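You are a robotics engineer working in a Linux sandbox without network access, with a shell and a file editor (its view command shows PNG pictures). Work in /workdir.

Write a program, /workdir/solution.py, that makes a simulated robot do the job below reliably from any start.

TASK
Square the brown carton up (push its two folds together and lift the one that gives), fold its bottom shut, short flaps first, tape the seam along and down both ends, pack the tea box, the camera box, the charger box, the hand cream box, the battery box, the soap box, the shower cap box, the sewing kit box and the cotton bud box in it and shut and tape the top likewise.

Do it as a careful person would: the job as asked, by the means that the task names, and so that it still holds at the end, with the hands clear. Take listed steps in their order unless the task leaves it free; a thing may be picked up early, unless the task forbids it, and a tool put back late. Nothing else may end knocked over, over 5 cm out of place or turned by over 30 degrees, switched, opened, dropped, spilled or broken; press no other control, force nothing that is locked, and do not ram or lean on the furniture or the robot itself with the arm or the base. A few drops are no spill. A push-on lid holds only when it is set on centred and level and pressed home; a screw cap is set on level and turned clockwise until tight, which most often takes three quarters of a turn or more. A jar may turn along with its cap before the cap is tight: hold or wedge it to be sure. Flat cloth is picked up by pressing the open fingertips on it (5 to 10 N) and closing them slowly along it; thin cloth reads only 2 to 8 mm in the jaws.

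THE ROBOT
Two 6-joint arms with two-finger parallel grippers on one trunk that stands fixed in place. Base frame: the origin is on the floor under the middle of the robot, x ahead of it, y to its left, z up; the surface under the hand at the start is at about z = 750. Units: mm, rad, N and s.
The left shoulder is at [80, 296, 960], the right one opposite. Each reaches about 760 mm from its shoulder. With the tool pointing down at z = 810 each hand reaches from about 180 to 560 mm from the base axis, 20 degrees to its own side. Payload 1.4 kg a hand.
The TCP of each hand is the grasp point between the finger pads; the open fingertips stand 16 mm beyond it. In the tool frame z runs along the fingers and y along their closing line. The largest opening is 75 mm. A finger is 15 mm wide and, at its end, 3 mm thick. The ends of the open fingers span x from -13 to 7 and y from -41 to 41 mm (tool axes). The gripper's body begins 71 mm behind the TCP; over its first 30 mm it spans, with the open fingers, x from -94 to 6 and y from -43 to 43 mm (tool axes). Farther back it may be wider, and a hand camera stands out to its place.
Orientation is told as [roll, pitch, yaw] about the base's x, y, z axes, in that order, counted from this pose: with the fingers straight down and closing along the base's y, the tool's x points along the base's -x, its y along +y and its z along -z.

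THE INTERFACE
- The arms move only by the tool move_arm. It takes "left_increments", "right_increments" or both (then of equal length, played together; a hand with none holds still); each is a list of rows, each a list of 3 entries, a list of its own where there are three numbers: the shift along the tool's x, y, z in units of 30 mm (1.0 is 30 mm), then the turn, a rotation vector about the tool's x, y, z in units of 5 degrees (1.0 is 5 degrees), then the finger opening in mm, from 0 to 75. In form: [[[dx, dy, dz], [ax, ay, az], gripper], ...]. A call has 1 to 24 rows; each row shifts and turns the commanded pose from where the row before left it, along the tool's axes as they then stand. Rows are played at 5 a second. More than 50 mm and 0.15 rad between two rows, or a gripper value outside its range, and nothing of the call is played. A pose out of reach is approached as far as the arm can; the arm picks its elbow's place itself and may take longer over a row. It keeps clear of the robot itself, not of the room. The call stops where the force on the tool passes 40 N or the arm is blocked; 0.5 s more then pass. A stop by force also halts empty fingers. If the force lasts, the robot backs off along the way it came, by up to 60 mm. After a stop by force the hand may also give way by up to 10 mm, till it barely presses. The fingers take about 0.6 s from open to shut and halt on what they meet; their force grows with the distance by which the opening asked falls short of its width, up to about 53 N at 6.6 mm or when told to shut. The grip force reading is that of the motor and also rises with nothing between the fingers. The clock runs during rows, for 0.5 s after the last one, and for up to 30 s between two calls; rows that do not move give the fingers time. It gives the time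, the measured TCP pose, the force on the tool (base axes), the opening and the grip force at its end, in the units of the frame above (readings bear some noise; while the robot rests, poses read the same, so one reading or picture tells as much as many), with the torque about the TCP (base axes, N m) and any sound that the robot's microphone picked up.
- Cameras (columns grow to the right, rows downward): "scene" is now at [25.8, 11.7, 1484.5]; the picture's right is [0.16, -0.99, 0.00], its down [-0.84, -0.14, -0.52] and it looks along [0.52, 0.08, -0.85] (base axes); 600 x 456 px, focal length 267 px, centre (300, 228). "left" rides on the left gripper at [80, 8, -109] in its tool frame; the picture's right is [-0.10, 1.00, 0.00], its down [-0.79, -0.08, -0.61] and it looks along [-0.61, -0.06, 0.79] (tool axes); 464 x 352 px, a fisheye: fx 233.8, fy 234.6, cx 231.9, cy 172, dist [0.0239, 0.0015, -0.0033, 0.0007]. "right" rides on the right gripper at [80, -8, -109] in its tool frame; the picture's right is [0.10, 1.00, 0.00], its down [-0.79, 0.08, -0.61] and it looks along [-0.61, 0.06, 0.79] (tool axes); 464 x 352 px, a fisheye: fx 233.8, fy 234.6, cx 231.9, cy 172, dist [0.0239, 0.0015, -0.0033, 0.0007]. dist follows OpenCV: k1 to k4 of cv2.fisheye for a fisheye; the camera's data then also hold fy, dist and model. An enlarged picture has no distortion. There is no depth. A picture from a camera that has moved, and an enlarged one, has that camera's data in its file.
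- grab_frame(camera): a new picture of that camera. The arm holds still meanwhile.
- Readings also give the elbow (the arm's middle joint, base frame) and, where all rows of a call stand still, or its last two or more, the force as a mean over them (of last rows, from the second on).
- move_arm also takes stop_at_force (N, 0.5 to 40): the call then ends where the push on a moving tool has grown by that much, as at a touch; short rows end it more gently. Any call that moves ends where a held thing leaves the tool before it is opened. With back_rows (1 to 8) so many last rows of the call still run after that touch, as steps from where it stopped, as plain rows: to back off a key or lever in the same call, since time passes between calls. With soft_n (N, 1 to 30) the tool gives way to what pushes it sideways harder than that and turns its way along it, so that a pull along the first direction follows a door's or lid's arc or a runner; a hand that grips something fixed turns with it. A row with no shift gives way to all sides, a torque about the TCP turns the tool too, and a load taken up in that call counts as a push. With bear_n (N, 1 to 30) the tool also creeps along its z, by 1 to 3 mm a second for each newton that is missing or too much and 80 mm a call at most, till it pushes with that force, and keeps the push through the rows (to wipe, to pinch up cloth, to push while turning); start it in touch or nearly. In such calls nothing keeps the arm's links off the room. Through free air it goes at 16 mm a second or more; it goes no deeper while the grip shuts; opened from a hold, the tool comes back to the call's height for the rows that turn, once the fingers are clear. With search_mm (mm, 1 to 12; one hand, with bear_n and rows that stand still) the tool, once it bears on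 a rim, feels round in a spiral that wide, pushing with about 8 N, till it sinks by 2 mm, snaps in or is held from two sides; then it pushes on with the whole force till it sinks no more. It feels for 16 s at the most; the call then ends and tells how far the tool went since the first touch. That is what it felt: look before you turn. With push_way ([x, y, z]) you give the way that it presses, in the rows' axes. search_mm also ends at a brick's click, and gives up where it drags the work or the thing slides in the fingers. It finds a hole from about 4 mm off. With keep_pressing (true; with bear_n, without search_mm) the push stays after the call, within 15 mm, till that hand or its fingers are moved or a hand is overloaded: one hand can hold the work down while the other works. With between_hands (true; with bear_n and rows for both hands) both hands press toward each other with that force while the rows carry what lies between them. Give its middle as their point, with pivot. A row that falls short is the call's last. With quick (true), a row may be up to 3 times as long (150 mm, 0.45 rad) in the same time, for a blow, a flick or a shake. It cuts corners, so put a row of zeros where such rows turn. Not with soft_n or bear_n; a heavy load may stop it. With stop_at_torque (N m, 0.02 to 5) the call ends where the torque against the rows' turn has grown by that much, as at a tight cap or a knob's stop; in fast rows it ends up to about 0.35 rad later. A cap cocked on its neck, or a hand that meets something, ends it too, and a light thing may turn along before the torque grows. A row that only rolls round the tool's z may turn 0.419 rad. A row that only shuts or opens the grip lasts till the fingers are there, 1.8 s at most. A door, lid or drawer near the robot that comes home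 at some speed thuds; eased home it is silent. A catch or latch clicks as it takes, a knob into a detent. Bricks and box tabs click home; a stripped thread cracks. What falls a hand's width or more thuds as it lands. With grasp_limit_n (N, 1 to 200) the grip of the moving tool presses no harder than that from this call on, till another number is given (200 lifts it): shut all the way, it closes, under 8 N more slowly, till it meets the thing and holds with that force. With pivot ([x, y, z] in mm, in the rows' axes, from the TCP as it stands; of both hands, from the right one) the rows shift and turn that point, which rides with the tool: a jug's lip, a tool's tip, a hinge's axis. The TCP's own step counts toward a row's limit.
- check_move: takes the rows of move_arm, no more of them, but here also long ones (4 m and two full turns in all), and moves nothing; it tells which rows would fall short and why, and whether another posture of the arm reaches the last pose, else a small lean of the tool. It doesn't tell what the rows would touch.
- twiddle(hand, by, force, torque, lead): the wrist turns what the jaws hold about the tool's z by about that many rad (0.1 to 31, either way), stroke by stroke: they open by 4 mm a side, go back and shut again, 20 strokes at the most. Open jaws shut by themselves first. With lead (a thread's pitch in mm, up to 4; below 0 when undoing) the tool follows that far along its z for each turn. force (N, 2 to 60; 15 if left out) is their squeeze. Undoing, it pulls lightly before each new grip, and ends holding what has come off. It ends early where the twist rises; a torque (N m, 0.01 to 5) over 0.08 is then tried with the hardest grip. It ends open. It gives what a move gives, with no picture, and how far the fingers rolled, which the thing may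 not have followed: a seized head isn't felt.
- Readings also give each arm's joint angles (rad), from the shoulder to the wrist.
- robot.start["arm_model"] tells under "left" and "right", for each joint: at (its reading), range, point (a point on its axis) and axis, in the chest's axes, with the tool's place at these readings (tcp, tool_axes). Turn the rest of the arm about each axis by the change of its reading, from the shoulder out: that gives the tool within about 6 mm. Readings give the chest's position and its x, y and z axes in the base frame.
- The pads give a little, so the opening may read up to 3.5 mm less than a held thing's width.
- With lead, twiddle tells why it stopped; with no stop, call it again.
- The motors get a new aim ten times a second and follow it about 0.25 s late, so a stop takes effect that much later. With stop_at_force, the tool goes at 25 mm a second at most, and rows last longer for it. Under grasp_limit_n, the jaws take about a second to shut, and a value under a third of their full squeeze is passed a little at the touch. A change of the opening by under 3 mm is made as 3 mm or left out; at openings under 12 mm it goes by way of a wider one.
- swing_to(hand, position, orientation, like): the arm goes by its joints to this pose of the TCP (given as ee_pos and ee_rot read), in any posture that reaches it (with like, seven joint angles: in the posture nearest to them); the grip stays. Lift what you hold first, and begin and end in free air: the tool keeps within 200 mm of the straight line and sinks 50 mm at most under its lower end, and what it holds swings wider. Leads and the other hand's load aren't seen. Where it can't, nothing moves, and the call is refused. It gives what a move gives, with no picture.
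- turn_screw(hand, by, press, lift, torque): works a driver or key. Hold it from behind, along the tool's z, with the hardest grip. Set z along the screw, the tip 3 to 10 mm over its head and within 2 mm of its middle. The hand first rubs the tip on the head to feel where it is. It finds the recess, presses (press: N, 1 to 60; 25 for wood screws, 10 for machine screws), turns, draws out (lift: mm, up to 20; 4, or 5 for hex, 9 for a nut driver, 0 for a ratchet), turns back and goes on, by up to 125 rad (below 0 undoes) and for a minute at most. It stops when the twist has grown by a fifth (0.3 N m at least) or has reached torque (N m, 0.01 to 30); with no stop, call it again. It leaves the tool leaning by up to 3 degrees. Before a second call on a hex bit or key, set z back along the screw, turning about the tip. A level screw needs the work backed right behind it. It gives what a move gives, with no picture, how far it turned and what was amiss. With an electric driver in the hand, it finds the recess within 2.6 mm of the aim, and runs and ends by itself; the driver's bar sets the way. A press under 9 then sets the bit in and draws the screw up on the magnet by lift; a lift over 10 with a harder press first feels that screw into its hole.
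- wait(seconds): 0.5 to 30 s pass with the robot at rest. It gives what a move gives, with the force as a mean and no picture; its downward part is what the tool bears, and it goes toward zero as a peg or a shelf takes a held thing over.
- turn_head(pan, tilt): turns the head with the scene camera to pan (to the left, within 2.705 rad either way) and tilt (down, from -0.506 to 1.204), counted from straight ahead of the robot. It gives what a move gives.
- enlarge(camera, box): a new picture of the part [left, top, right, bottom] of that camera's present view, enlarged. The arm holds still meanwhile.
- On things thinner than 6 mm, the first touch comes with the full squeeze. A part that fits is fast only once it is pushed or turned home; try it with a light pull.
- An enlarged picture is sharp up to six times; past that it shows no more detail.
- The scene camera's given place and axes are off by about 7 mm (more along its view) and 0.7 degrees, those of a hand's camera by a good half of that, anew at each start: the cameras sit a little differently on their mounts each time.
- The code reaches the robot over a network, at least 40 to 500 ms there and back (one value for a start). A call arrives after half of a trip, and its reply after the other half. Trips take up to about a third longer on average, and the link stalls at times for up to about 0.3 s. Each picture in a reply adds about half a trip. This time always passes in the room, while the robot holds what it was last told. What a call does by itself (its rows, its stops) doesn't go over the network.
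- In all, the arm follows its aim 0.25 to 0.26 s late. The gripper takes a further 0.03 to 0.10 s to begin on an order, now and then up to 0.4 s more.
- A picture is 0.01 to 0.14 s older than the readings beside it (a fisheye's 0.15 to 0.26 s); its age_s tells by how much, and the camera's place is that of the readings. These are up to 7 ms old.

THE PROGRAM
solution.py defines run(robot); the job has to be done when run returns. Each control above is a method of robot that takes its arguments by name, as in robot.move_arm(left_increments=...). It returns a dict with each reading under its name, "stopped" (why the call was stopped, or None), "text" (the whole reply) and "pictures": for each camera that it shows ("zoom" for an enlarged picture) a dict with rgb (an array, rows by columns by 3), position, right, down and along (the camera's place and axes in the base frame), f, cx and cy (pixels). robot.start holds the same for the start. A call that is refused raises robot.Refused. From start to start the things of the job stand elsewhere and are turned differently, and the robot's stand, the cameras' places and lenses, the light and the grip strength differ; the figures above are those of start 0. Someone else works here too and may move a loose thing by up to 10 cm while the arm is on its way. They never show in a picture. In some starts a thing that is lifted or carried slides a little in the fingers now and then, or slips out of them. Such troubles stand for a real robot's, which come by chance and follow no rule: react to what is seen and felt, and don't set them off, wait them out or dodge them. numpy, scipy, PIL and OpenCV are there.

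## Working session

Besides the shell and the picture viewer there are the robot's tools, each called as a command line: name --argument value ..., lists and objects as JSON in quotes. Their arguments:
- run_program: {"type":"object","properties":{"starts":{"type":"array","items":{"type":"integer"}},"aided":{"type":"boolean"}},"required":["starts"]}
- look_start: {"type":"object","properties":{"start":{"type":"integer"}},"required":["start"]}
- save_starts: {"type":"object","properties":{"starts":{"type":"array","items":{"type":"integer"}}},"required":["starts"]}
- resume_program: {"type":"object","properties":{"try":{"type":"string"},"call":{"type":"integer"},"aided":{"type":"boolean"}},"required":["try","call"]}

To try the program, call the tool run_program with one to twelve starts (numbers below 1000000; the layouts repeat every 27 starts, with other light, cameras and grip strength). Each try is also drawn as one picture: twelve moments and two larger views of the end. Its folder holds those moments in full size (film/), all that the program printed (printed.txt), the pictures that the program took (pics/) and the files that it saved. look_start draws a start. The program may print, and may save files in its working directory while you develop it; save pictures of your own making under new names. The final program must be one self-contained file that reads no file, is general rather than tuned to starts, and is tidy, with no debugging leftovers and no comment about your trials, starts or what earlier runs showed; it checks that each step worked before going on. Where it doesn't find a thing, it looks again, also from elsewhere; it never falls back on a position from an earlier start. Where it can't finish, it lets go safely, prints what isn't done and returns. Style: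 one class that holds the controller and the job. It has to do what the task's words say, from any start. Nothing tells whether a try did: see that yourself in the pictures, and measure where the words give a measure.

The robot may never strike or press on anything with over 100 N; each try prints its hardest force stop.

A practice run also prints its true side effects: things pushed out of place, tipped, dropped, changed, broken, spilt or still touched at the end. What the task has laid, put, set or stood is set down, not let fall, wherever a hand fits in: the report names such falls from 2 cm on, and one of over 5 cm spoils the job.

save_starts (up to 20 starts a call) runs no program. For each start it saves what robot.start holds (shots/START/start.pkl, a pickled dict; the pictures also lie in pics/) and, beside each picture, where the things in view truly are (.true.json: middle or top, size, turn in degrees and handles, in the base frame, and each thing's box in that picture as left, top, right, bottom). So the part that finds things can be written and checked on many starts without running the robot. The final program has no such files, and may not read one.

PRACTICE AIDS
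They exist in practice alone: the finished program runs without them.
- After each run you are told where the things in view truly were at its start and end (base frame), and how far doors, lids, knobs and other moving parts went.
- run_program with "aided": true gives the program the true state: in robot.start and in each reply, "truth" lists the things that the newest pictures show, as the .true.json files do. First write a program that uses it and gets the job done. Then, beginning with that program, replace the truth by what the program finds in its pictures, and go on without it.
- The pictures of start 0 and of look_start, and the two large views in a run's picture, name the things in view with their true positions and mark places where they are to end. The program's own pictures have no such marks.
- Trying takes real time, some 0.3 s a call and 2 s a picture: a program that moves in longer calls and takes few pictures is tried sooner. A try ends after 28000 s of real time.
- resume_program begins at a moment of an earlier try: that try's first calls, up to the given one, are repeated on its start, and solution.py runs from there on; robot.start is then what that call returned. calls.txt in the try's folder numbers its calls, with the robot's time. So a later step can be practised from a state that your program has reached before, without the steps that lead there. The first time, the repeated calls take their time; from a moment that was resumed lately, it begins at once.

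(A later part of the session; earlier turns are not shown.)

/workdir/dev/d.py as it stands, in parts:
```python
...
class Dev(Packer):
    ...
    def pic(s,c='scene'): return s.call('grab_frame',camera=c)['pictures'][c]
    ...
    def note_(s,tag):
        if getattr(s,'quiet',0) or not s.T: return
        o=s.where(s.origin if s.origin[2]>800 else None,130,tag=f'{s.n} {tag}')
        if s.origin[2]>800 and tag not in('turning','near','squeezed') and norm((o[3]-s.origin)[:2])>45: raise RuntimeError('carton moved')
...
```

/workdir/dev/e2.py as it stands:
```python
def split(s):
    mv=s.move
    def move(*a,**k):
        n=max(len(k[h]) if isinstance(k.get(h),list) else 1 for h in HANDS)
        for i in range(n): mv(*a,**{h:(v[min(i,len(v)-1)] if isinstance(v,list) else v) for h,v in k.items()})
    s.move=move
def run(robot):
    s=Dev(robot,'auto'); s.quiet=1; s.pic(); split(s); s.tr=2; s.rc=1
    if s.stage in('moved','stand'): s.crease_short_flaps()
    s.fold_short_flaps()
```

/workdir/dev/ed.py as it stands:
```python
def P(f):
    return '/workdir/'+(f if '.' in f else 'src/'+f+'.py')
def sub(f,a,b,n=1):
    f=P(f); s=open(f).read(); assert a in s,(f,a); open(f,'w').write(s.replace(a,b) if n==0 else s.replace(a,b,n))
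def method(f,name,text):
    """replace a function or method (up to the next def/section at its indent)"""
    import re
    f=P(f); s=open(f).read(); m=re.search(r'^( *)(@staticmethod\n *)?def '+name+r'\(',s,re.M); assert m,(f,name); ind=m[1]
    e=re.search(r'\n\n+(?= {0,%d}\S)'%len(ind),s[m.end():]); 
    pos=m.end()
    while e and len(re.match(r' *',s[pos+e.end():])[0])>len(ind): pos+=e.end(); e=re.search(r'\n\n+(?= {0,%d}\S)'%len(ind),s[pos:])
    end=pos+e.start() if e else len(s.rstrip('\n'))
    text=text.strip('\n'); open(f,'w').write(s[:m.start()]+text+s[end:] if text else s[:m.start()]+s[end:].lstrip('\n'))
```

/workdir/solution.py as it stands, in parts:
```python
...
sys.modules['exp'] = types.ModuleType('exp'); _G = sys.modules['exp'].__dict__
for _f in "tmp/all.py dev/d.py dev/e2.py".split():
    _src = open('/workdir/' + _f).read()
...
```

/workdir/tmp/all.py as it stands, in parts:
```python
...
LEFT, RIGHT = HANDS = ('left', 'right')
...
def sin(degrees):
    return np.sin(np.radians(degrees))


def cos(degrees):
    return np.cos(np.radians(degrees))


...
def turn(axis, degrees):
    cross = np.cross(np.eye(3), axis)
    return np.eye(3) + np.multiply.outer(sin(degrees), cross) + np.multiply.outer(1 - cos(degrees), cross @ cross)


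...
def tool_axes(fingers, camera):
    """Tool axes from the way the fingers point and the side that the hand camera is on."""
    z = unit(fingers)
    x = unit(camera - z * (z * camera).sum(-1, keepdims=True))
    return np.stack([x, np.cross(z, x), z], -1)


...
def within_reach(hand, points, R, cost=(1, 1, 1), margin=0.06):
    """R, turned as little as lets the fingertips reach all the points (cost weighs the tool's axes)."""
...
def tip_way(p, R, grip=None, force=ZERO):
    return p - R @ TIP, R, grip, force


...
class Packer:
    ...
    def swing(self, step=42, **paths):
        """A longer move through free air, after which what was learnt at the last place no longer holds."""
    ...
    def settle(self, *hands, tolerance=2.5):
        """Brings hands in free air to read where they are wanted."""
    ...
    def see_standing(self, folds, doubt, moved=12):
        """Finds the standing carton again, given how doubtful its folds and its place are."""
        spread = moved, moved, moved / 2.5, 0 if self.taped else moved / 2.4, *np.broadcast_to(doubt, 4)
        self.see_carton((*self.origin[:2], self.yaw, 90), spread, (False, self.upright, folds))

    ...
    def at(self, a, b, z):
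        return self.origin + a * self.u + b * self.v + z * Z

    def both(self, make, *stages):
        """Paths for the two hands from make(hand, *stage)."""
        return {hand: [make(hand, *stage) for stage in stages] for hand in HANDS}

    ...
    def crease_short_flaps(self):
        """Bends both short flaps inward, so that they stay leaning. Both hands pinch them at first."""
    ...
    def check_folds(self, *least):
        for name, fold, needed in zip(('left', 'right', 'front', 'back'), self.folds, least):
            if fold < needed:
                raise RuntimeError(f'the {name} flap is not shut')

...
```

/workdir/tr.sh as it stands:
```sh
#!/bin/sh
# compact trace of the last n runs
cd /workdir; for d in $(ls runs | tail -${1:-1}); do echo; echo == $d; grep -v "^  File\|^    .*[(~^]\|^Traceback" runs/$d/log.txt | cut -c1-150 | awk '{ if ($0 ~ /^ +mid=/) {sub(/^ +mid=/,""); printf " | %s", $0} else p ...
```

```bash
cd /workdir && cat > tmp/p9.py <<'E'
import sys; sys.path.insert(0,'dev')
from ed import *
method('d_job','fold_short_flaps','''
    def on_left_flap(self, fold, push=0, back=0, up=0):
        """The left fingertips against the outer face of the left flap."""
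        p = self.at(-121, 24, up) + turn(self.v, fold) @ (46 * Z - (4 + back) * self.u)
        R = tool_axes(self.u * sin(45) - Z * cos(45), -self.u)
        return tip_way(p, within_reach(LEFT, p, R, (2, 1, 2), 0.04), 0, push * (0.4 * cos(fold) * self.u - Z))

    def fold_short_flaps(self):
        """Folds the left flap with the left hand and the right flap with the right hand, which then stays on both."""
        bar, press, fold = self.bar, self.on_left_flap, self.folds[0]
        self.swing(left=press(0, back=25, up=80), right=bar(25, 150))
        self.move(left=press(fold, back=20), right=bar(10, 100))
        self.settle(*HANDS, tolerance=4)
        self.move(12, left=[press(max(angle, fold), push) for angle, push in ((0, 0), (35, 3), (55, 4), (75, 5), (90, 6))])
        self.note_('left')
        self.move(15, right=[bar(-10, 55, push=3), bar(-38, 22, push=3), bar(-56, 10, push=3), bar(-58, -2, 43, 5.5)])
        self.note_('right')
        self.move(left=[press(90), press(50, back=25), press(0, back=50, up=40)])
        self.see_standing((88, 88, 0, 0), 4, 16)
        self.check_folds(60, -90, -20, -20)
''')
E
python3 tmp/p9.py; python3 - <<'E'
import sys; sys.path.insert(0,'dev')
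from ed import *
sub('dev/e2.py',"""s.pic(); split(s); s.tr=2; s.rc=1
    if s.stage in('moved','stand'): s.crease_short_flaps()
""","""s.pic()
    if s.stage in('moved','stand'): s.crease_short_flaps()
    split(s); s.tr=2; s.rc=1
""")
E
dev/mk.sh tmp/all.py dev/d.py dev/e1.py; python3 dry.py 6 2>&1 | grep -i "short\|left_flap\|dry\|error"; dev/mk.sh tmp/all.py dev/d.py dev/e2.py; grep "^--ck.*creased " runs/135_start1023/log.txt
```

```text
  near fold_short_flaps 1413 left 0 body lflap
  near fold_short_flaps 1415 right -22 wrist rflap
dry ok
--ck 143 creased t 240.8
```

resume_program --try "135_start1018" --call 586 --aided true

```text
start 1018: the program ran to its end; ended at 1039 s after 62 calls; force stops 0; side effects: post cotton bud is still touched; post cotton bud does not stay where it was left; picture: runs/145_start1018/film.png
truly, at the start (base frame, mm): tea box middle [424.0, 325.0, 773.0], turned 48.0 degrees; brown carton inside top [382.0, -64.0, 838.0], turned -102.0 degrees; camera box middle [494.0, 185.0, 772.0], turned 45.0 degrees; charger box middle [689.0, 220.0, 767.0], turned 2.0 degrees; hand cream box middle [286.0, 196.0, 768.0], turned -35.0 degrees; battery box middle [604.0, -171.0, 764.0], turned -89.0 degrees; soap box middle [407.0, 166.0, 762.0], turned -72.0 degrees; shower cap box middle [610.0, 88.0, 762.0], turned -48.0 degrees; sewing kit box middle [330.0, 377.0, 760.0], turned -116.0 degrees; cotton bud box middle [625.0, -44.0, 761.0], turned 80.0 degrees; brown carton left bottom flap middle [345.0, -20.0, 759.0], turned to 0.0 degrees (shut 90.0, open 0.0); brown carton back bottom flap middle [299.0, -220.0, 762.0], turned to 0.0 degrees (shut 90.0, open 0.0); brown carton front bottom flap middle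 [334.0, -54.0, 752.0], turned to 0.0 degrees (shut 90.0, open 0.0); brown carton left wall middle [433.0, -39.0, 759.0], turned to 2.0 degrees (shut 90.0, open 0.0); brown carton back wall middle [391.0, -240.0, 762.0], turned to 178.0 degrees (shut 90.0, open 0.0); brown carton left top flap middle [521.0, -58.0, 759.0], turned to 0.0 degrees (shut 90.0, open 0.0)
truly, at the end (base frame, mm): brown carton middle [616.0, -160.0, 802.0], turned -85.0 degrees; tea box middle [553.0, -112.0, 780.0], turned -83.0 degrees; camera box middle [565.0, -195.0, 779.0], turned -83.0 degrees; charger box middle [494.0, -201.0, 773.0], turned -81.0 degrees; hand cream box middle [484.0, -127.0, 775.0], turned -83.0 degrees; battery box middle [551.0, -118.0, 817.0], turned 96.0 degrees; soap box middle [487.0, -131.0, 805.0], turned -83.0 degrees; sewing kit box middle [497.0, -205.0, 800.0], turned 98.0 degrees; cotton bud box middle [497.0, -207.0, 825.0], turned -85.0 degrees; brown carton left top flap middle [519.0, -54.0, 892.0], turned to 6.6 degrees (shut 90.0, open 0.0); brown carton left wall middle [519.0, -49.0, 802.0], turned to 87.8 degrees (shut 90.0, open 0.0); brown carton left bottom flap middle [524.0, -92.0, 755.0], turned to 89.7 degrees (shut 90.0, open 0.0); brown carton back top flap middle [439.0, -181.0, 896.0], turned to -4.9 degrees (shut 90.0, open 0.0); brown carton back wall middle [443.0, -181.0, 802.0], turned to 92.2 degrees (shut 90.0, open 0.0); brown carton front top flap middle [616.0, -160.0, 896.0], turned to -0.9 degrees (shut 90.0, open 0.0); brown carton back bottom flap middle [486.0, -177.0, 752.0], turned to 90.0 degrees (shut 90.0, open 0.0)
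truly, parts that move: brown carton left bottom flap turns from 90 (shut) to 0 (open) degrees: 0 at the start, 0 to 89.7 on the way, 89.7 at the end; brown carton back bottom flap turns from 90 (shut) to 0 (open) degrees: 0 at the start, 0 to 90 on the way, 90 at the end; brown carton front bottom flap turns from 90 (shut) to 0 (open) degrees: 0 at the start, 0 to 90 on the way, 89.9 at the end; brown carton left wall turns from 90 (shut) to 0 (open) degrees: 2 at the start, 2 to 87.8 on the way, 87.8 at the end; brown carton back wall turns from 90 (shut) to 0 (open) degrees: 178 at the start, 92.2 to 178 on the way, 92.2 at the end; brown carton left top flap turns from 90 (shut) to 0 (open) degrees: 0 at the start, 0 to 24.5 on the way, 6.6 at the end; brown carton right top flap turns from 90 (shut) to 0 (open) degrees: -1.9 at the start, -2 to 23.5 on the way, 2.3 at the end; brown carton right wall turns from 90 (shut) to 0 (open) degrees: 87.8 at the start, 87.8 to 87.8 on the way, 87.8 at the end
, line 1419, in fold_short_flaps
  File "tmp/all.py", line 1424, in check_folds
RuntimeError: the left flap is not shut
```

resume_program --try "135_start1023" --call 143 --aided true

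```text
start 1023: the program ran to its end; ended at 263 s after 44 calls; force stops 0; side effects: post carton right bottom is still touched; picture: runs/146_start1023/film.png
truly, at the start (base frame, mm): tea box middle [413.0, 332.0, 773.0], turned 5.0 degrees; brown carton inside top [393.0, 41.0, 838.0], turned -93.0 degrees; camera box middle [359.0, 435.0, 772.0], turned 169.0 degrees; charger box middle [443.0, 225.0, 767.0], turned -83.0 degrees; hand cream box middle [557.0, 316.0, 768.0], turned -51.0 degrees; battery box middle [664.0, 123.0, 764.0], turned 40.0 degrees; soap box middle [354.0, 220.0, 762.0], turned -152.0 degrees; shower cap box middle [543.0, 217.0, 762.0], turned -125.0 degrees; sewing kit box middle [630.0, 225.0, 760.0], turned -39.0 degrees; cotton bud box middle [670.0, 32.0, 761.0], turned 120.0 degrees; blue tape gun middle [508.0, -330.0, 779.0], turned 20.0 degrees; brown carton right bottom flap middle [339.0, -161.0, 755.0], turned to -0.0 degrees (shut 90.0, open 0.0); brown carton back bottom flap middle [336.0, -126.0, 762.0], turned to 0.0 degrees (shut 90.0, open 0.0); brown carton left bottom flap middle [350.0, 79.0, 759.0], turned to 0.0 degrees (shut 90.0, open 0.0); brown carton back wall middle [430.0, -130.0, 762.0], turned to 178.0 degrees (shut 90.0, open 0.0); brown carton left wall middle [440.0, 74.0, 759.0], turned to 2.0 degrees (shut 90.0, open 0.0)
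truly, at the end (base frame, mm): brown carton middle [408.0, -190.0, 886.0], turned -76.0 degrees; tea box middle [413.0, 332.0, 773.0], turned 5.0 degrees; brown carton inside top [492.0, -169.0, 931.0], turned -76.0 degrees; camera box middle [359.0, 435.0, 772.0], turned 169.0 degrees; charger box middle [443.0, 225.0, 767.0], turned -83.0 degrees; hand cream box middle [557.0, 316.0, 768.0], turned -51.0 degrees; battery box middle [497.0, 460.0, 764.0], turned -20.0 degrees; soap box middle [354.0, 220.0, 762.0], turned -152.0 degrees; shower cap box middle [543.0, 217.0, 762.0], turned -125.0 degrees; sewing kit box middle [630.0, 225.0, 760.0], turned -39.0 degrees; cotton bud box middle [417.0, 525.0, 761.0], turned -146.0 degrees; brown carton left bottom flap middle [468.0, -69.0, 974.0], turned to 21.0 degrees (shut 90.0, open 0.0); brown carton left wall middle [465.0, -54.0, 886.0], turned to 87.6 degrees (shut 90.0, open 0.0); brown carton front bottom flap middle [407.0, -190.0, 980.0], turned to -1.4 degrees (shut 90.0, open 0.0); brown carton left top flap middle [465.0, -54.0, 797.0], turned to 0.0 degrees (shut 90.0, open 0.0); brown carton back bottom flap middle [579.0, -155.0, 980.0], turned to -0.4 degrees (shut 90.0, open 0.0)
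truly, parts that move: brown carton right bottom flap turns from 90 (shut) to 0 (open) degrees: -0 at the start, -0 to 25.6 on the way, 21.6 at the end; brown carton back bottom flap turns from 90 (shut) to 0 (open) degrees: 0 at the start, -0.4 to 0 on the way, -0.4 at the end; brown carton left bottom flap turns from 90 (shut) to 0 (open) degrees: 0 at the start, -2.6 to 23.9 on the way, 21 at the end; brown carton back wall turns from 90 (shut) to 0 (open) degrees: 178 at the start, 58.1 to 178 on the way, 95.1 at the end; brown carton left wall turns from 90 (shut) to 0 (open) degrees: 2 at the start, 2 to 121.9 on the way, 87.6 at the end; brown carton front bottom flap turns from 90 (shut) to 0 (open) degrees: 0 at the start, -1.5 to 0 on the way, -1.4 at the end; brown carton back top flap turns from 90 (shut) to 0 (open) degrees: 0 at the start, 0 to 0 on the way, 0 at the end; brown carton left top flap turns from 90 (shut) to 0 (open) degrees: 0 at the start, 0 to 0 on the way, 0 at the end
```

```bash
cd /workdir && ./tr.sh 2 | cut -c1-170 | head -64
```

```text
== 145_start1018

595 carton 514 -136 8 90 5 6 -3 -1 S q=0.88 err=[-8. 0.] 1.4 sh-2 Bb90 Bt-5 rb90 rt6
602 carton 513 -140 10 90 8 7 5 -2 S q=0.84 err=[-10. -2.] 2.7 sh-2 Bb90 Bt-5 rb90 rt6
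603 move L -154,26,124 e-4,2,-2 F-6,-8,-3 o0 R 28,-4,153 e3,2,3 F1,0,0 o0 | 523,-137,802 y7 sh88 Bt-5 lb90 lt7 rt6
606 move L -141,27,48 e-3,3,-1 F2,5,2 o0 R 12,-7,95 e2,-1,-5 F2,5,1 o0 | 523,-137,802 y7 sh88 Bt-5 lb90 lt7 rt6
609 move L -139,24,48 e-1,0,-1 F-2,-2,1 o0 R 10,-7,101 e0,-1,1 F1,2,-1 o0 | 523,-137,802 y7 sh88 Bt-5 lb90 lt7 rt6
612 move L -119,24,44 e-1,0,-2 F-5,-6,-1 o0 | 523,-137,802 y7 sh88 Bt-5 lb90 lt7 rt6
615 move L -109,19,22 e-11,-5,-18 F-4,-2,1 o0 | 524,-146,802 y7 sh88 Bt-5 lb90 lt16 rt6
618 move L -102,17,2 e-17,-7,-27 F-10,-10,-1 o0 | 527,-160,802 y6 sh88 Bt-5 lb90 lt8 rt6
621 move L -94,19,-1 e-16,-5,-17 F-5,-3,4 o0 | 528,-167,802 y5 sh88 Bt-5 lb90 lt7 rt6
624 move L -91,21,-2 e-16,-3,-6 F-1,5,9 o0 | 530,-170,802 y5 sh88 Bt-5 lb90 lt7 rt6
627 move R -6,-7,47 e4,-1,-8 F0,0,2 o0 | 530,-170,802 y5 sh88 Bt-5 lb90 lt7
630 move R -33,-9,11 e5,-3,-11 F2,2,1 o0 | 530,-170,802 y5 sh88 Bb90 Bt-5 lb90 lt7
633 move R -52,-8,-1 e4,-2,-11 F2,1,1 o0 | 530,-170,802 y5 sh88 Bt-5 lb90 lt7
636 move R -51,-7,-15 e7,-1,-13 F2,1,5 o0 | 530,-170,802 y5 sh88 Bt-5 lb90 lt7
639 move L -90,21,-1 e-15,-3,-5 F-5,0,4 o0 | 530,-170,802 y5 sh88 Bt-5 lb90 lt7
642 move L -108,21,46 e-4,-3,-6 F1,1,-2 o0 | 530,-170,802 y5 sh88 Bt-5 lb90 lt7
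645 move L -175,26,83 e0,2,-3 F3,4,0 o0 | 530,-170,802 y5 sh88 Bt-5 lb90 lt7
648 carton 521 -172 7 90 7 -54 -3 -2 S q=0.81 err=[-9. -2.] 2.2 sh-2 Bt-5 lb90 lt7
RuntimeError: the left flap is not shut
== 146_start1023

145 move L -149,26,127 e1,2,1 F-2,-3,-2 o0 R 24,-6,148 e-1,0,-2 F1,0,0 o0 | 478,-123,886 y16 sh85 lb21 rb22
148 move L -129,25,52 e-1,1,1 F-3,-4,-1 o0 R 9,-7,98 e-1,-1,-2 F-1,-1,1 o0 | 478,-123,886 y16 sh85 lb21 rb22
151 move L -111,26,44 e-1,2,-1 F-4,-3,-1 o0 | 479,-124,886 y15 sh84 lb21 rb22
154 move L -103,22,25 e-5,-2,-15 F-4,-3,-1 o0 | 482,-140,886 y15 sh84 lb21 rb22
157 move L -95,17,6 e-10,-7,-23 F-5,-5,-2 o0 | 484,-154,886 y15 sh84 lb21 rb22
160 move L -89,20,1 e-11,-4,-15 F-2,-1,5 o0 | 487,-161,886 y14 sh83 lb21
163 move L -83,24,0 e-8,0,-4 F1,2,10 o0 | 492,-167,886 y14 sh88 lb21
166 move R -12,-8,55 e-2,-2,0 F1,4,7 o0 | 492,-167,886 y14 sh88 lb21
169 move R -43,-7,26 e-5,-1,4 F-1,4,7 o0 | 492,-167,886 y14 sh88 lb21
172 move R -55,-6,7 e1,0,-3 F1,4,4 o0 | 492,-167,886 y14 sh88 lb21
175 move R -55,-6,-14 e3,0,-12 F-1,1,5 o0 | 492,-167,886 y14 sh88 lb21
178 move L -77,25,2 e-2,1,-2 F-2,0,1 o0 | 492,-172,886 y14 sh88 lb21
181 move L -106,26,48 e-1,2,-3 F0,0,-3 o0 | 492,-172,886 y14 sh88 lb21
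184 move L -176,25,83 e-1,1,-3 F4,6,3 o0 | 492,-172,886 y14 sh88 lb21
187 carton 489 -177 14 88 88 88 -1 -2 S q=0.85 err=[-3. -4.] -0.0 sh0 lb21
```

```bash
cd /workdir && ls && wc -l src/*.py && diff tmp/src_134/d_job.py src/d_job.py | head -300
```

```text
dev
dr.sh
dry.py
ends.sh
last.sh
lg.sh
mont.py
pics
rg.sh
runs
shots
show.sh
solution.py
src
stages.sh
start0
sum.sh
tmp
tr.sh
   216 src/a_head.py
   189 src/a_vision.py
   152 src/a_wcarton.py
    47 src/a_xgun.py
   213 src/b_motion.py
   224 src/c_look.py
   706 src/d_job.py
   282 src/e_boxes.py
   117 src/f_pack.py
    53 src/g_run.py
  2199 total
144,146c144,145
<         """Slides the flat carton to where both hands reach its folds."""
<         place = vec(500, self.lane, TABLE)
<         for _ in range(4):
---
>         """Slides the flat carton, in short strokes, to where both hands reach its folds."""
>         for _ in range(7):
148c147,148
<             if norm(self.origin - place) < 18 and abs(self.yaw) < 4:
---
>             shift = vec(500, self.lane, TABLE) - self.origin
>             if norm(shift) < 18 and abs(self.yaw) < 4:
150,151c150,153
<             self.drag([(-70, -20, 8), (220, -20, 8)], place, 0)
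<             self.flat = self.flat._replace(centre=place - 85 * Y, yaw=0)
---
>             share = 1 / max(1, norm(shift) / 110, abs(self.yaw) / 16)
>             place, yaw = self.origin + share * shift, (1 - share) * self.yaw
>             self.drag([(-70, -20, 8), (220, -20, 8)], place, yaw)
>             self.flat = self.flat._replace(centre=place + 85 * heading(yaw - 90), yaw=yaw)
158c160
<         for _ in range(5):
---
>         for grips in ((3, 10), (5, 9), (0, 10), (3, 12)):
160c162
<             self.square_up()
---
>             lifted = self.square_up(*grips)
162c164,165
<             self.see_carton((*self.at(50, 0, 0)[:2], self.yaw, 50), (20, 30, 5, 30, *OPEN), (True, False, OPEN))
---
>             if lifted:
>                 self.see_carton((*self.at(50, 0, 0)[:2], self.yaw, 50), (20, 30, 5, 30, *OPEN), (True, False, OPEN))
169,171c172,174
<     def at_fold(self, hand, a, z, force, lean):
<         """The edge of the upper fingertip at a fold of the flat carton."""
<         inward, grip = self.u * SIDE[hand], 0 if hand == LEFT else 10
---
>     def at_fold(self, hand, a, z, force, lean, grip):
>         """The edge of the upper fingertip at a fold of the flat carton; the opening sets its height over the lower one."""
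>         inward = self.u * SIDE[hand]
176,177c179,180
<     def square_up(self, left_lean=40, right_lean=37):
<         """Pushes the folds together, lifts the right one and takes it well past upright."""
---
>     def square_up(self, left_grip, right_grip):
>         """Pushes the folds together, lifts the right one and takes it well past upright. Whether it gave."""
181c184
<             return self.at_fold(LEFT, a, z, force, left_lean + more)
---
>             return self.at_fold(LEFT, a, z, force, 40 + more, left_grip)
184c187
<             return self.at_fold(RIGHT, a, z, force, right_lean + more)
---
>             return self.at_fold(RIGHT, a, z, force, 37 + more, right_grip)
193a197,199
>         def span():
>             return norm(np.subtract(*[p + R @ TIP for p, R in map(self.pose, HANDS)]))
> 
201a208
>         flat = span()
206,209c213,214
<             view = self.zoom(self.at(60, 0, 60), 250)
<             top_wall = project(view, np.array([self.at(*point) for point in grid((15, 40, 70), (95, 110, 125), (125,))]))
<             self.report_lift(view, top_wall)
<             if sample(np.float32(brownness(view, self.table_tint)), top_wall).mean() > 0.3:
---
>             self.report_lift(flat - span())
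>             if span() < flat - 10:
210a216,219
>         else:
>             lift((14, 10), (4, 3))
>             self.move(10, pressing=True, left=[left(-125, 5), left(-140, 70)], right=[right(305, 10), right(315, 70)])
>             return False
213a223
>         return True
349a360,365
>     def on_left_flap(self, fold, push=0, back=0, up=0):
>         """The left fingertips against the outer face of the left flap."""
>         p = self.at(-121, 24, up) + turn(self.v, fold) @ (46 * Z - (4 + back) * self.u)
>         R = tool_axes(self.u * sin(45) - Z * cos(45), -self.u)
>         return tip_way(p, within_reach(LEFT, p, R, (2, 1, 2), 0.04), 0, push * (0.4 * cos(fold) * self.u - Z))
> 
351,371c367,378
<         """Folds the right flap down under the right hand's heel, then the left one under its fingers; it stays on both."""
<         bar, shift = self.bar, 0
<         self.swing(right=bar(10, 150))
<         for _ in range(3):
<             self.move(right=bar(10, 100))
<             self.settle(RIGHT, tolerance=4)
<             self.move(15, right=[bar(-10, 55, 44, 3), bar(-33, 20, 44, 3), bar(-36, -2, 46, 6) if self.upright else bar(-40, -24, 38, 4)])
<             self.note_('right')
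<             start = min(self.folds[0], 20)
<             arc = [(shift - 143 + 84 * sin(fold), 84 * cos(fold) - 2) for fold in (start, 32, 50, 68, 80)]
<             self.move(right=[bar(-35, 40), bar(-35, 125), bar(arc[0][0] - 5, 125, 33)])
<             self.move(15, right=[bar(*arc[0], 33), *[bar(*point, 33, push) for point, push in zip(arc[1:], (4, 3, 3, 3))],
<                                  bar(shift - 59, -2, 43, 5.5)])
<             self.note_('left')
<             jammed = self.miss(RIGHT)[2] < -18
<             self.see_standing((88, 88, 0, 0), 4, 16)
<             if not jammed and min(self.folds[:2]) > 60:
<                 return
<             shift += 10 if jammed else -12
<             self.move(right=[bar(-60, 60), bar(-60, 125), bar(10, 125)])
<         raise RuntimeError('the short flaps do not go down')
---
>         """Folds the left flap with the left hand and the right flap with the right hand, which then stays on both."""
>         bar, press, fold = self.bar, self.on_left_flap, self.folds[0]
>         self.swing(left=press(0, back=25, up=80), right=bar(25, 150))
>         self.move(left=press(fold, back=20), right=bar(10, 100))
>         self.settle(*HANDS, tolerance=4)
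>         self.move(12, left=[press(max(angle, fold), push) for angle, push in ((0, 0), (35, 3), (55, 4), (75, 5), (90, 6))])
>         self.note_('left')
>         self.move(15, right=[bar(-10, 55, push=3), bar(-38, 22, push=3), bar(-56, 10, push=3), bar(-58, -2, 43, 5.5)])
>         self.note_('right')
>         self.move(left=[press(90), press(50, back=25), press(0, back=50, up=40)])
>         self.see_standing((88, 88, 0, 0), 4, 16)
>         self.check_folds(60, -90, -20, -20)
```

```bash
cd /workdir && sed -n 225,470p src/d_job.py
```

```text
    # ---------------------------------------------------------------- turning the carton

    def on_short_flap(self, hand, edge, yaw, tilt, pitch, grip=None, back=0, lift=0, shear=90):
        """A pinch on the near short flap of the carton tilted up about its far edge on the table."""
        ahead, u = heading(yaw), heading(yaw - 90)
        along, across = ahead * cos(tilt) - Z * sin(tilt), ahead * sin(tilt) + Z * cos(tilt)
        flap = u * cos(shear) + across * sin(shear)
        fingers, (height, depth) = along * cos(pitch) - flap * sin(pitch), (110, 14) if pitch > 0 else (92, 30)
        p = edge + (3 + lift) * Z - SIDE[hand] * 121 * u + height * flap - (self.length - depth) * along - back * fingers
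        return way(p, tool_axes(fingers, -flap), grip)

    def check_pinch(self, *hands):
        for hand in hands:
            if not 0.8 < self.opening(hand) < 5.5:
                raise RuntimeError(f'the {hand} hand does not hold its flap')

    def stand_up(self, to_centre, to_yaw):
        """Takes the lying carton by its near short flaps and stands it on its far end."""
        self.length = 189 if self.upright else 270
        start, yaw, shear = self.at(0, self.length - 135, 0), self.yaw, self.shear
        end = to_centre - 86 * heading(to_yaw)
        half, pinch = vec(485, (start[1] + end[1]) / 2, TABLE), self.on_short_flap
        self.swing(left=pinch(LEFT, start + 120 * Z, yaw, 0, 40, 75, 45, 0, shear))
        self.move(left=pinch(LEFT, start, yaw, 0, 18, 75, np.clip(self.at(-121, -135, 0)[0] - 318, 24, 46), 22, shear))
        self.settle(LEFT, tolerance=4)
        self.move(left=[pinch(LEFT, start, yaw, 0, 10, 75, 0, 0, shear), way(grip=0)])
        self.note_('pinched')
        self.check_pinch(LEFT)
        self.move(15, left=[pinch(LEFT, start, yaw, 10, 10, 0, 0, 0, 85), pinch(LEFT, (start + half) / 2, yaw, 30, 10),
                            pinch(LEFT, half, 0, 50, 10)])
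        self.note_('50')
        self.check_pinch(LEFT)
        self.swing(right=pinch(RIGHT, half, 0, 50, -35, 75, 100))
        self.move(right=[pinch(RIGHT, half, 0, 50, -35), way(grip=0)])
        self.check_pinch(RIGHT)
        self.move(left=[way(grip=24), pinch(LEFT, half, 0, 50, -35), way(grip=0)])
        self.note_('regrasped')
        self.check_pinch(*HANDS)
        stages = (half, 0, 53, 16), (0.6 * half + 0.4 * end, 0.33, 66, 22), (end + 15 * Y, 0.5, 84, 24), (end, 1, 93, 22), (end, 1, 90, -2)
        self.move(15, **self.both(pinch, *[(edge, share * to_yaw, tilt, -35, 0, 0, lift) for edge, share, tilt, lift in stages]))
        self.relax()
        self.set_frame(to_centre + (self.length - 87.5) * Z, to_yaw)

    def carry(self, centre, yaw):
        """Lifts the standing carton by its pinched short flaps and sets it down at another place."""
        Q, to = turn(Z, yaw - self.yaw), np.r_[centre[:2], self.origin[2]]
        paths = {}
        for hand, (p, R, _, _) in self.want.items():
            q = to + Q @ (p - self.origin)
            paths[hand] = [way(p + 12 * Z), way(q + 12 * Z, Q @ R), way(q)]
        self.move(12, **paths)
        self.set_frame(to, yaw)

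    def erect(self, centre, yaw):
        """Gets the squared carton to stand at a place, its short flaps upright between the fingers of both hands."""
        self.headroom = 1025 if self.upright else 1065
        if self.lying:
            self.stand_up(*((centre, yaw) if self.upright else (centre - (12, 12, 0), yaw - 3)))
        else:
            self.pinch_short_flaps()
            self.carry(centre, yaw)
        for attempt in range(4):
            self.check_pinch(*HANDS)
            self.see_standing(OPEN, 5, 20)
            if norm((self.origin - centre)[:2]) < 14 + 5 * attempt and abs(self.yaw - yaw) < 2.5 + attempt:
                return
            self.carry(centre, yaw)
        raise RuntimeError('the carton does not come to its place')

    def bent(self, hand, end, *folds):
        """The path that folds the upright short flap at one end, pinched by a hand, inward by these angles."""
        p, R = self.want[hand][:2]
        hinge = np.r_[p[:2], self.origin[2]]
        turns = [turn(heading(self.yaw - 90 + self.shear), fold * SIDE[end]) for fold in folds]
        return [way(hinge + Q @ (p - hinge), Q @ R) for Q in turns]

    def on_end_flap(self, end, fold, grip=None, back=0):
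        """A pinch from above on the standing carton's short flap at one end."""
        along = heading(self.yaw - 90 + self.shear)
        Q = turn(along, fold * SIDE[end])
        R = Q @ tool_axes(along * sin(35) - Z * cos(35), -along)
        return way(self.at(-121 * SIDE[end], 6, 0) + Q @ ((65 + back) * Z) - back / 2 * along, R, grip)

    def splay(self):
        """Bends the short flaps, both still pinched, outward and out of the packing hand's way."""
        self.move(15, **{hand: self.bent(hand, hand, -25, -50, -80, -40) for hand in HANDS})
        self.note_('splayed')
        self.move(**{hand: [way(grip=34), self.withdrawn(hand, 70)] for hand in HANDS})
        self.rise()
        self.see_standing(SPLAYED, (8, 8, 3, 3))

    def pinch_short_flaps(self):
        """Pinches both short flaps and takes them upright; a splayed left one is bent back so that it stays so."""
        folds, pinch = dict(zip(HANDS, self.folds)), self.on_end_flap
        self.swing(**{hand: [loose_way(hand, *pinch(hand, folds[hand] * 0.4, 55, 95)[:3]), pinch(hand, folds[hand], 55, 60)]
                      for hand in HANDS})
        self.settle(*HANDS)
        self.move(**{hand: [pinch(hand, folds[hand]), way(grip=0)] for hand in HANDS})
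        self.check_pinch(*HANDS)
        self.move(15, left=[pinch(LEFT, share * folds[LEFT]) for share in (0.5, 0, -0.67, 0)],
                  right=[pinch(RIGHT, share * folds[RIGHT]) for share in (1, 1, 0.5, 0)])

    # ---------------------------------------------------------------- folding

    def crease(self, end):
        self.move(15, right=self.bent(RIGHT, end, 15, 30, 52, 25))
        self.move(right=[way(grip=40), self.withdrawn(RIGHT, 75)])
        self.rise(RIGHT)

    def crease_short_flaps(self):
        """Bends both short flaps inward, so that they stay leaning. Both hands pinch them at first."""
        self.move(left=[way(grip=40), self.withdrawn(LEFT, 70)])
        self.rise(LEFT)
        self.crease(RIGHT)
        self.see_standing((0, 22, 0, 0), (8, 10, 3, 3))
        fold = self.folds[0]
        p, R = self.on_end_flap(LEFT, fold, back=60)[:2]
        self.swing(right=[loose_way(RIGHT, p + height * Z, R, 60) for height in (35, 0)])
        self.settle(RIGHT)
        self.move(right=[self.on_end_flap(LEFT, fold), way(grip=0), self.on_end_flap(LEFT, 0)])
        self.check_pinch(RIGHT)
        self.crease(LEFT)
        self.see_standing((20, 20, 0, 0), (10, 10, 3, 3))
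        self.creased = True

    def fingertip(self, a, b, z, push=0):
        """The right fingertips over the carton, the hand leaning out over its right end."""
        R = tool_axes(0.45 * self.v - self.u * sin(25) - Z * cos(25), 0.7 * self.u - self.v)
        return tip_way(self.at(a, b, z), within_reach(RIGHT, self.at(a, b, z), R), 0, -push * Z)

    def bar(self, a, z, lean=44, push=0, b=-6):
        """The right hand with the slope of its fingers level, or less so, and its wrist leaning away from the back flap."""
        R = turn(self.u, 18) @ tool_axes(-self.u * sin(lean) - Z * cos(lean), -self.u)
        return tip_way(self.at(a, b, z), within_reach(RIGHT, self.at(a, b, z), R, (1, 3, 1.2), 0.04), 0, -push * Z)

    def on_left_flap(self, fold, push=0, back=0, up=0):
        """The left fingertips against the outer face of the left flap."""
        p = self.at(-121, 24, up) + turn(self.v, fold) @ (46 * Z - (4 + back) * self.u)
        R = tool_axes(self.u * sin(45) - Z * cos(45), -self.u)
        return tip_way(p, within_reach(LEFT, p, R, (2, 1, 2), 0.04), 0, push * (0.4 * cos(fold) * self.u - Z))

    def fold_short_flaps(self):
        """Folds the left flap with the left hand and the right flap with the right hand, which then stays on both."""
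        bar, press, fold = self.bar, self.on_left_flap, self.folds[0]
        self.swing(left=press(0, back=25, up=80), right=bar(25, 150))
        self.move(left=press(fold, back=20), right=bar(10, 100))
        self.settle(*HANDS, tolerance=4)
        self.move(12, left=[press(max(angle, fold), push) for angle, push in ((0, 0), (35, 3), (55, 4), (75, 5), (90, 6))])
        self.note_('left')
        self.move(15, right=[bar(-10, 55, push=3), bar(-38, 22, push=3), bar(-56, 10, push=3), bar(-58, -2, 43, 5.5)])
        self.note_('right')
        self.move(left=[press(90), press(50, back=25), press(0, back=50, up=40)])
        self.see_standing((88, 88, 0, 0), 4, 16)
        self.check_folds(60, -90, -20, -20)

    def check_folds(self, *least):
        for name, fold, needed in zip(('left', 'right', 'front', 'back'), self.folds, least):
            if fold < needed:
                raise RuntimeError(f'the {name} flap is not shut')

    def on_long_flap(self, side, fold, grip=None, back=0, up=0, push=0):
        """The left hand at the left end of the back (side 1) or front (-1) long flap."""
        flap, pitch = Z * cos(fold) - side * self.v * sin(fold), 6 + back / 7
        fingers = self.u * cos(pitch) - flap * sin(pitch)
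        p = self.at(-102 + 84 * side * cos(self.shear) - back, 84 * side, 4 + up) + 60 * flap
        return way(p, tool_axes(fingers, -flap), grip, -push * Z)

    def pinch_long_flap(self, side, fold):
        for deeper in 0, 10:
            self.move(left=self.on_long_flap(side, fold, 60, 45))
            self.settle(LEFT, tolerance=4)
            self.move(left=[self.on_long_flap(side, fold, back=-deeper), way(grip=0)])
            if self.opening(LEFT) > 0.8:
                break
        self.check_pinch(LEFT)

    def swivel(self):
        """Draws the carton's left end in by its pinched flap, until the arms can pass each other in taping."""
        angle = np.clip((17.5 + self.origin @ vec(0.06, 0.082, 0) - self.yaw) / 1.24, 0, 24)
        pivot, Q = self.at(160, 0, 0), turn(Z, angle)
        forces = {LEFT: -2 * self.v, RIGHT: -5 * Z}
        self.move(8, **{hand: [way(force=forces[hand]), (*loose_way(hand, pivot + Q @ (p - pivot), Q @ R)[:3], forces[hand]),
                               way(force=force)]
                        for hand, (p, R, _, force) in self.want.items()})
        self.set_frame(pivot + Q @ (self.origin - pivot), self.yaw + angle)

    def fold_back_flap(self, fold):
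        """Folds the back flap over the short ones with the left hand, and leaves the right fingertips on it."""
        pinch, tip = self.on_long_flap, self.fingertip
        self.swing(left=pinch(1, fold, 60, 70, 25))
        self.pinch_long_flap(1, fold)
        if norm(self.want[RIGHT][0] - self.origin) < 120:
            for push in 9, 0:
                self.move(12, left=[pinch(1, angle, push=2) for angle in (15, 30, 40)])
                self.note_('back 43')
                if self.opening(LEFT) < 5.5 or not push:
                    break
                self.move(12, left=pinch(1, 0))
                self.move(12, right=way(force=-push * Z))
            self.check_pinch(LEFT)
            self.swing(30, right=[self.bar(-45, 70, b=-30), self.bar(0, 130, b=-35)])
        self.move(12, left=[pinch(1, max(angle, fold), push=2) for angle in (45, 60, 76)])
        self.note_('back 76')
        down, *away = pinch(1, 80), pinch(1, 80, 34, up=12), pinch(1, 80, back=55, up=12)
        self.swing(right=tip(85, 20, 120))
        self.see_standing((87, 87, self.folds[2], 75), (2, 2, 3, 6), 18)
        self.check_folds(50, 50, -20, 50)
        b = (27, 37, 20)[self.tried['back flap'] % 3]
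        self.tried['back flap'] += 1
        self.move(15, right=[tip(70, b, 60), tip(70, b, 24)])
        self.move(15, left=down, right=tip(70, b, 14, 6.5))
        self.note_('R on')
        self.move(left=away)
        self.note_('released')
        self.move(12, right=tip(70, b, 7, 8))
        self.note_('back flat')

    def fold_front_flap(self, fold):
        """Folds the front flap with the left hand, and leaves its fingertips on both long flaps."""
        pinch = self.on_long_flap
        self.move(left=pinch(-1, fold, 60, 55, 20))
        self.see_standing((90, 90, fold, 90), (1, 1, 3, 3))
        self.check_folds(70, 70, -20, 70)
        self.tried['back flap'] -= 1
        self.pinch_long_flap(-1, fold)
        self.move(12, left=[pinch(-1, max(angle, fold)) for angle in (15, 30, 45, 60, 76)])
        self.note_('front')
        self.swivel()
        self.note_('swivelled')
        self.move(left=[way(grip=14), pinch(-1, 50, 50), pinch(-1, 50, back=55, up=8)])
        self.swing(left=self.straddle(-25, 120, a=-130))
        self.see_standing((90, 90, 40, 90), (1, 1, 6, 3))
        self.move(left=self.straddle(-30, 75))
        self.move(12, left=[self.straddle(-57 + 60 * sin(angle), 4 + 60 * cos(angle), turn(self.u, -angle) @ self.v * push)
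                            for angle, push in ((15, 0), (35, 0), (55, 1), (72, 2))] + [self.straddle(0, 7, -12 * Z)])
        self.move(right=[way(), self.shifted(RIGHT, 45 * Z, 14), self.fingertip(160, -40, 130)])
        self.park(RIGHT)

    def fold_long_flaps(self):
        front, back = self.folds[2:] * (self.folds[2:] > 12)
        if min(front, back) < 44:
            self.fold_back_flap(back)
            self.fold_front_flap(front)
        else:
            self.swing(left=self.straddle(0, 120, grip=75))
            self.settle(LEFT)
```

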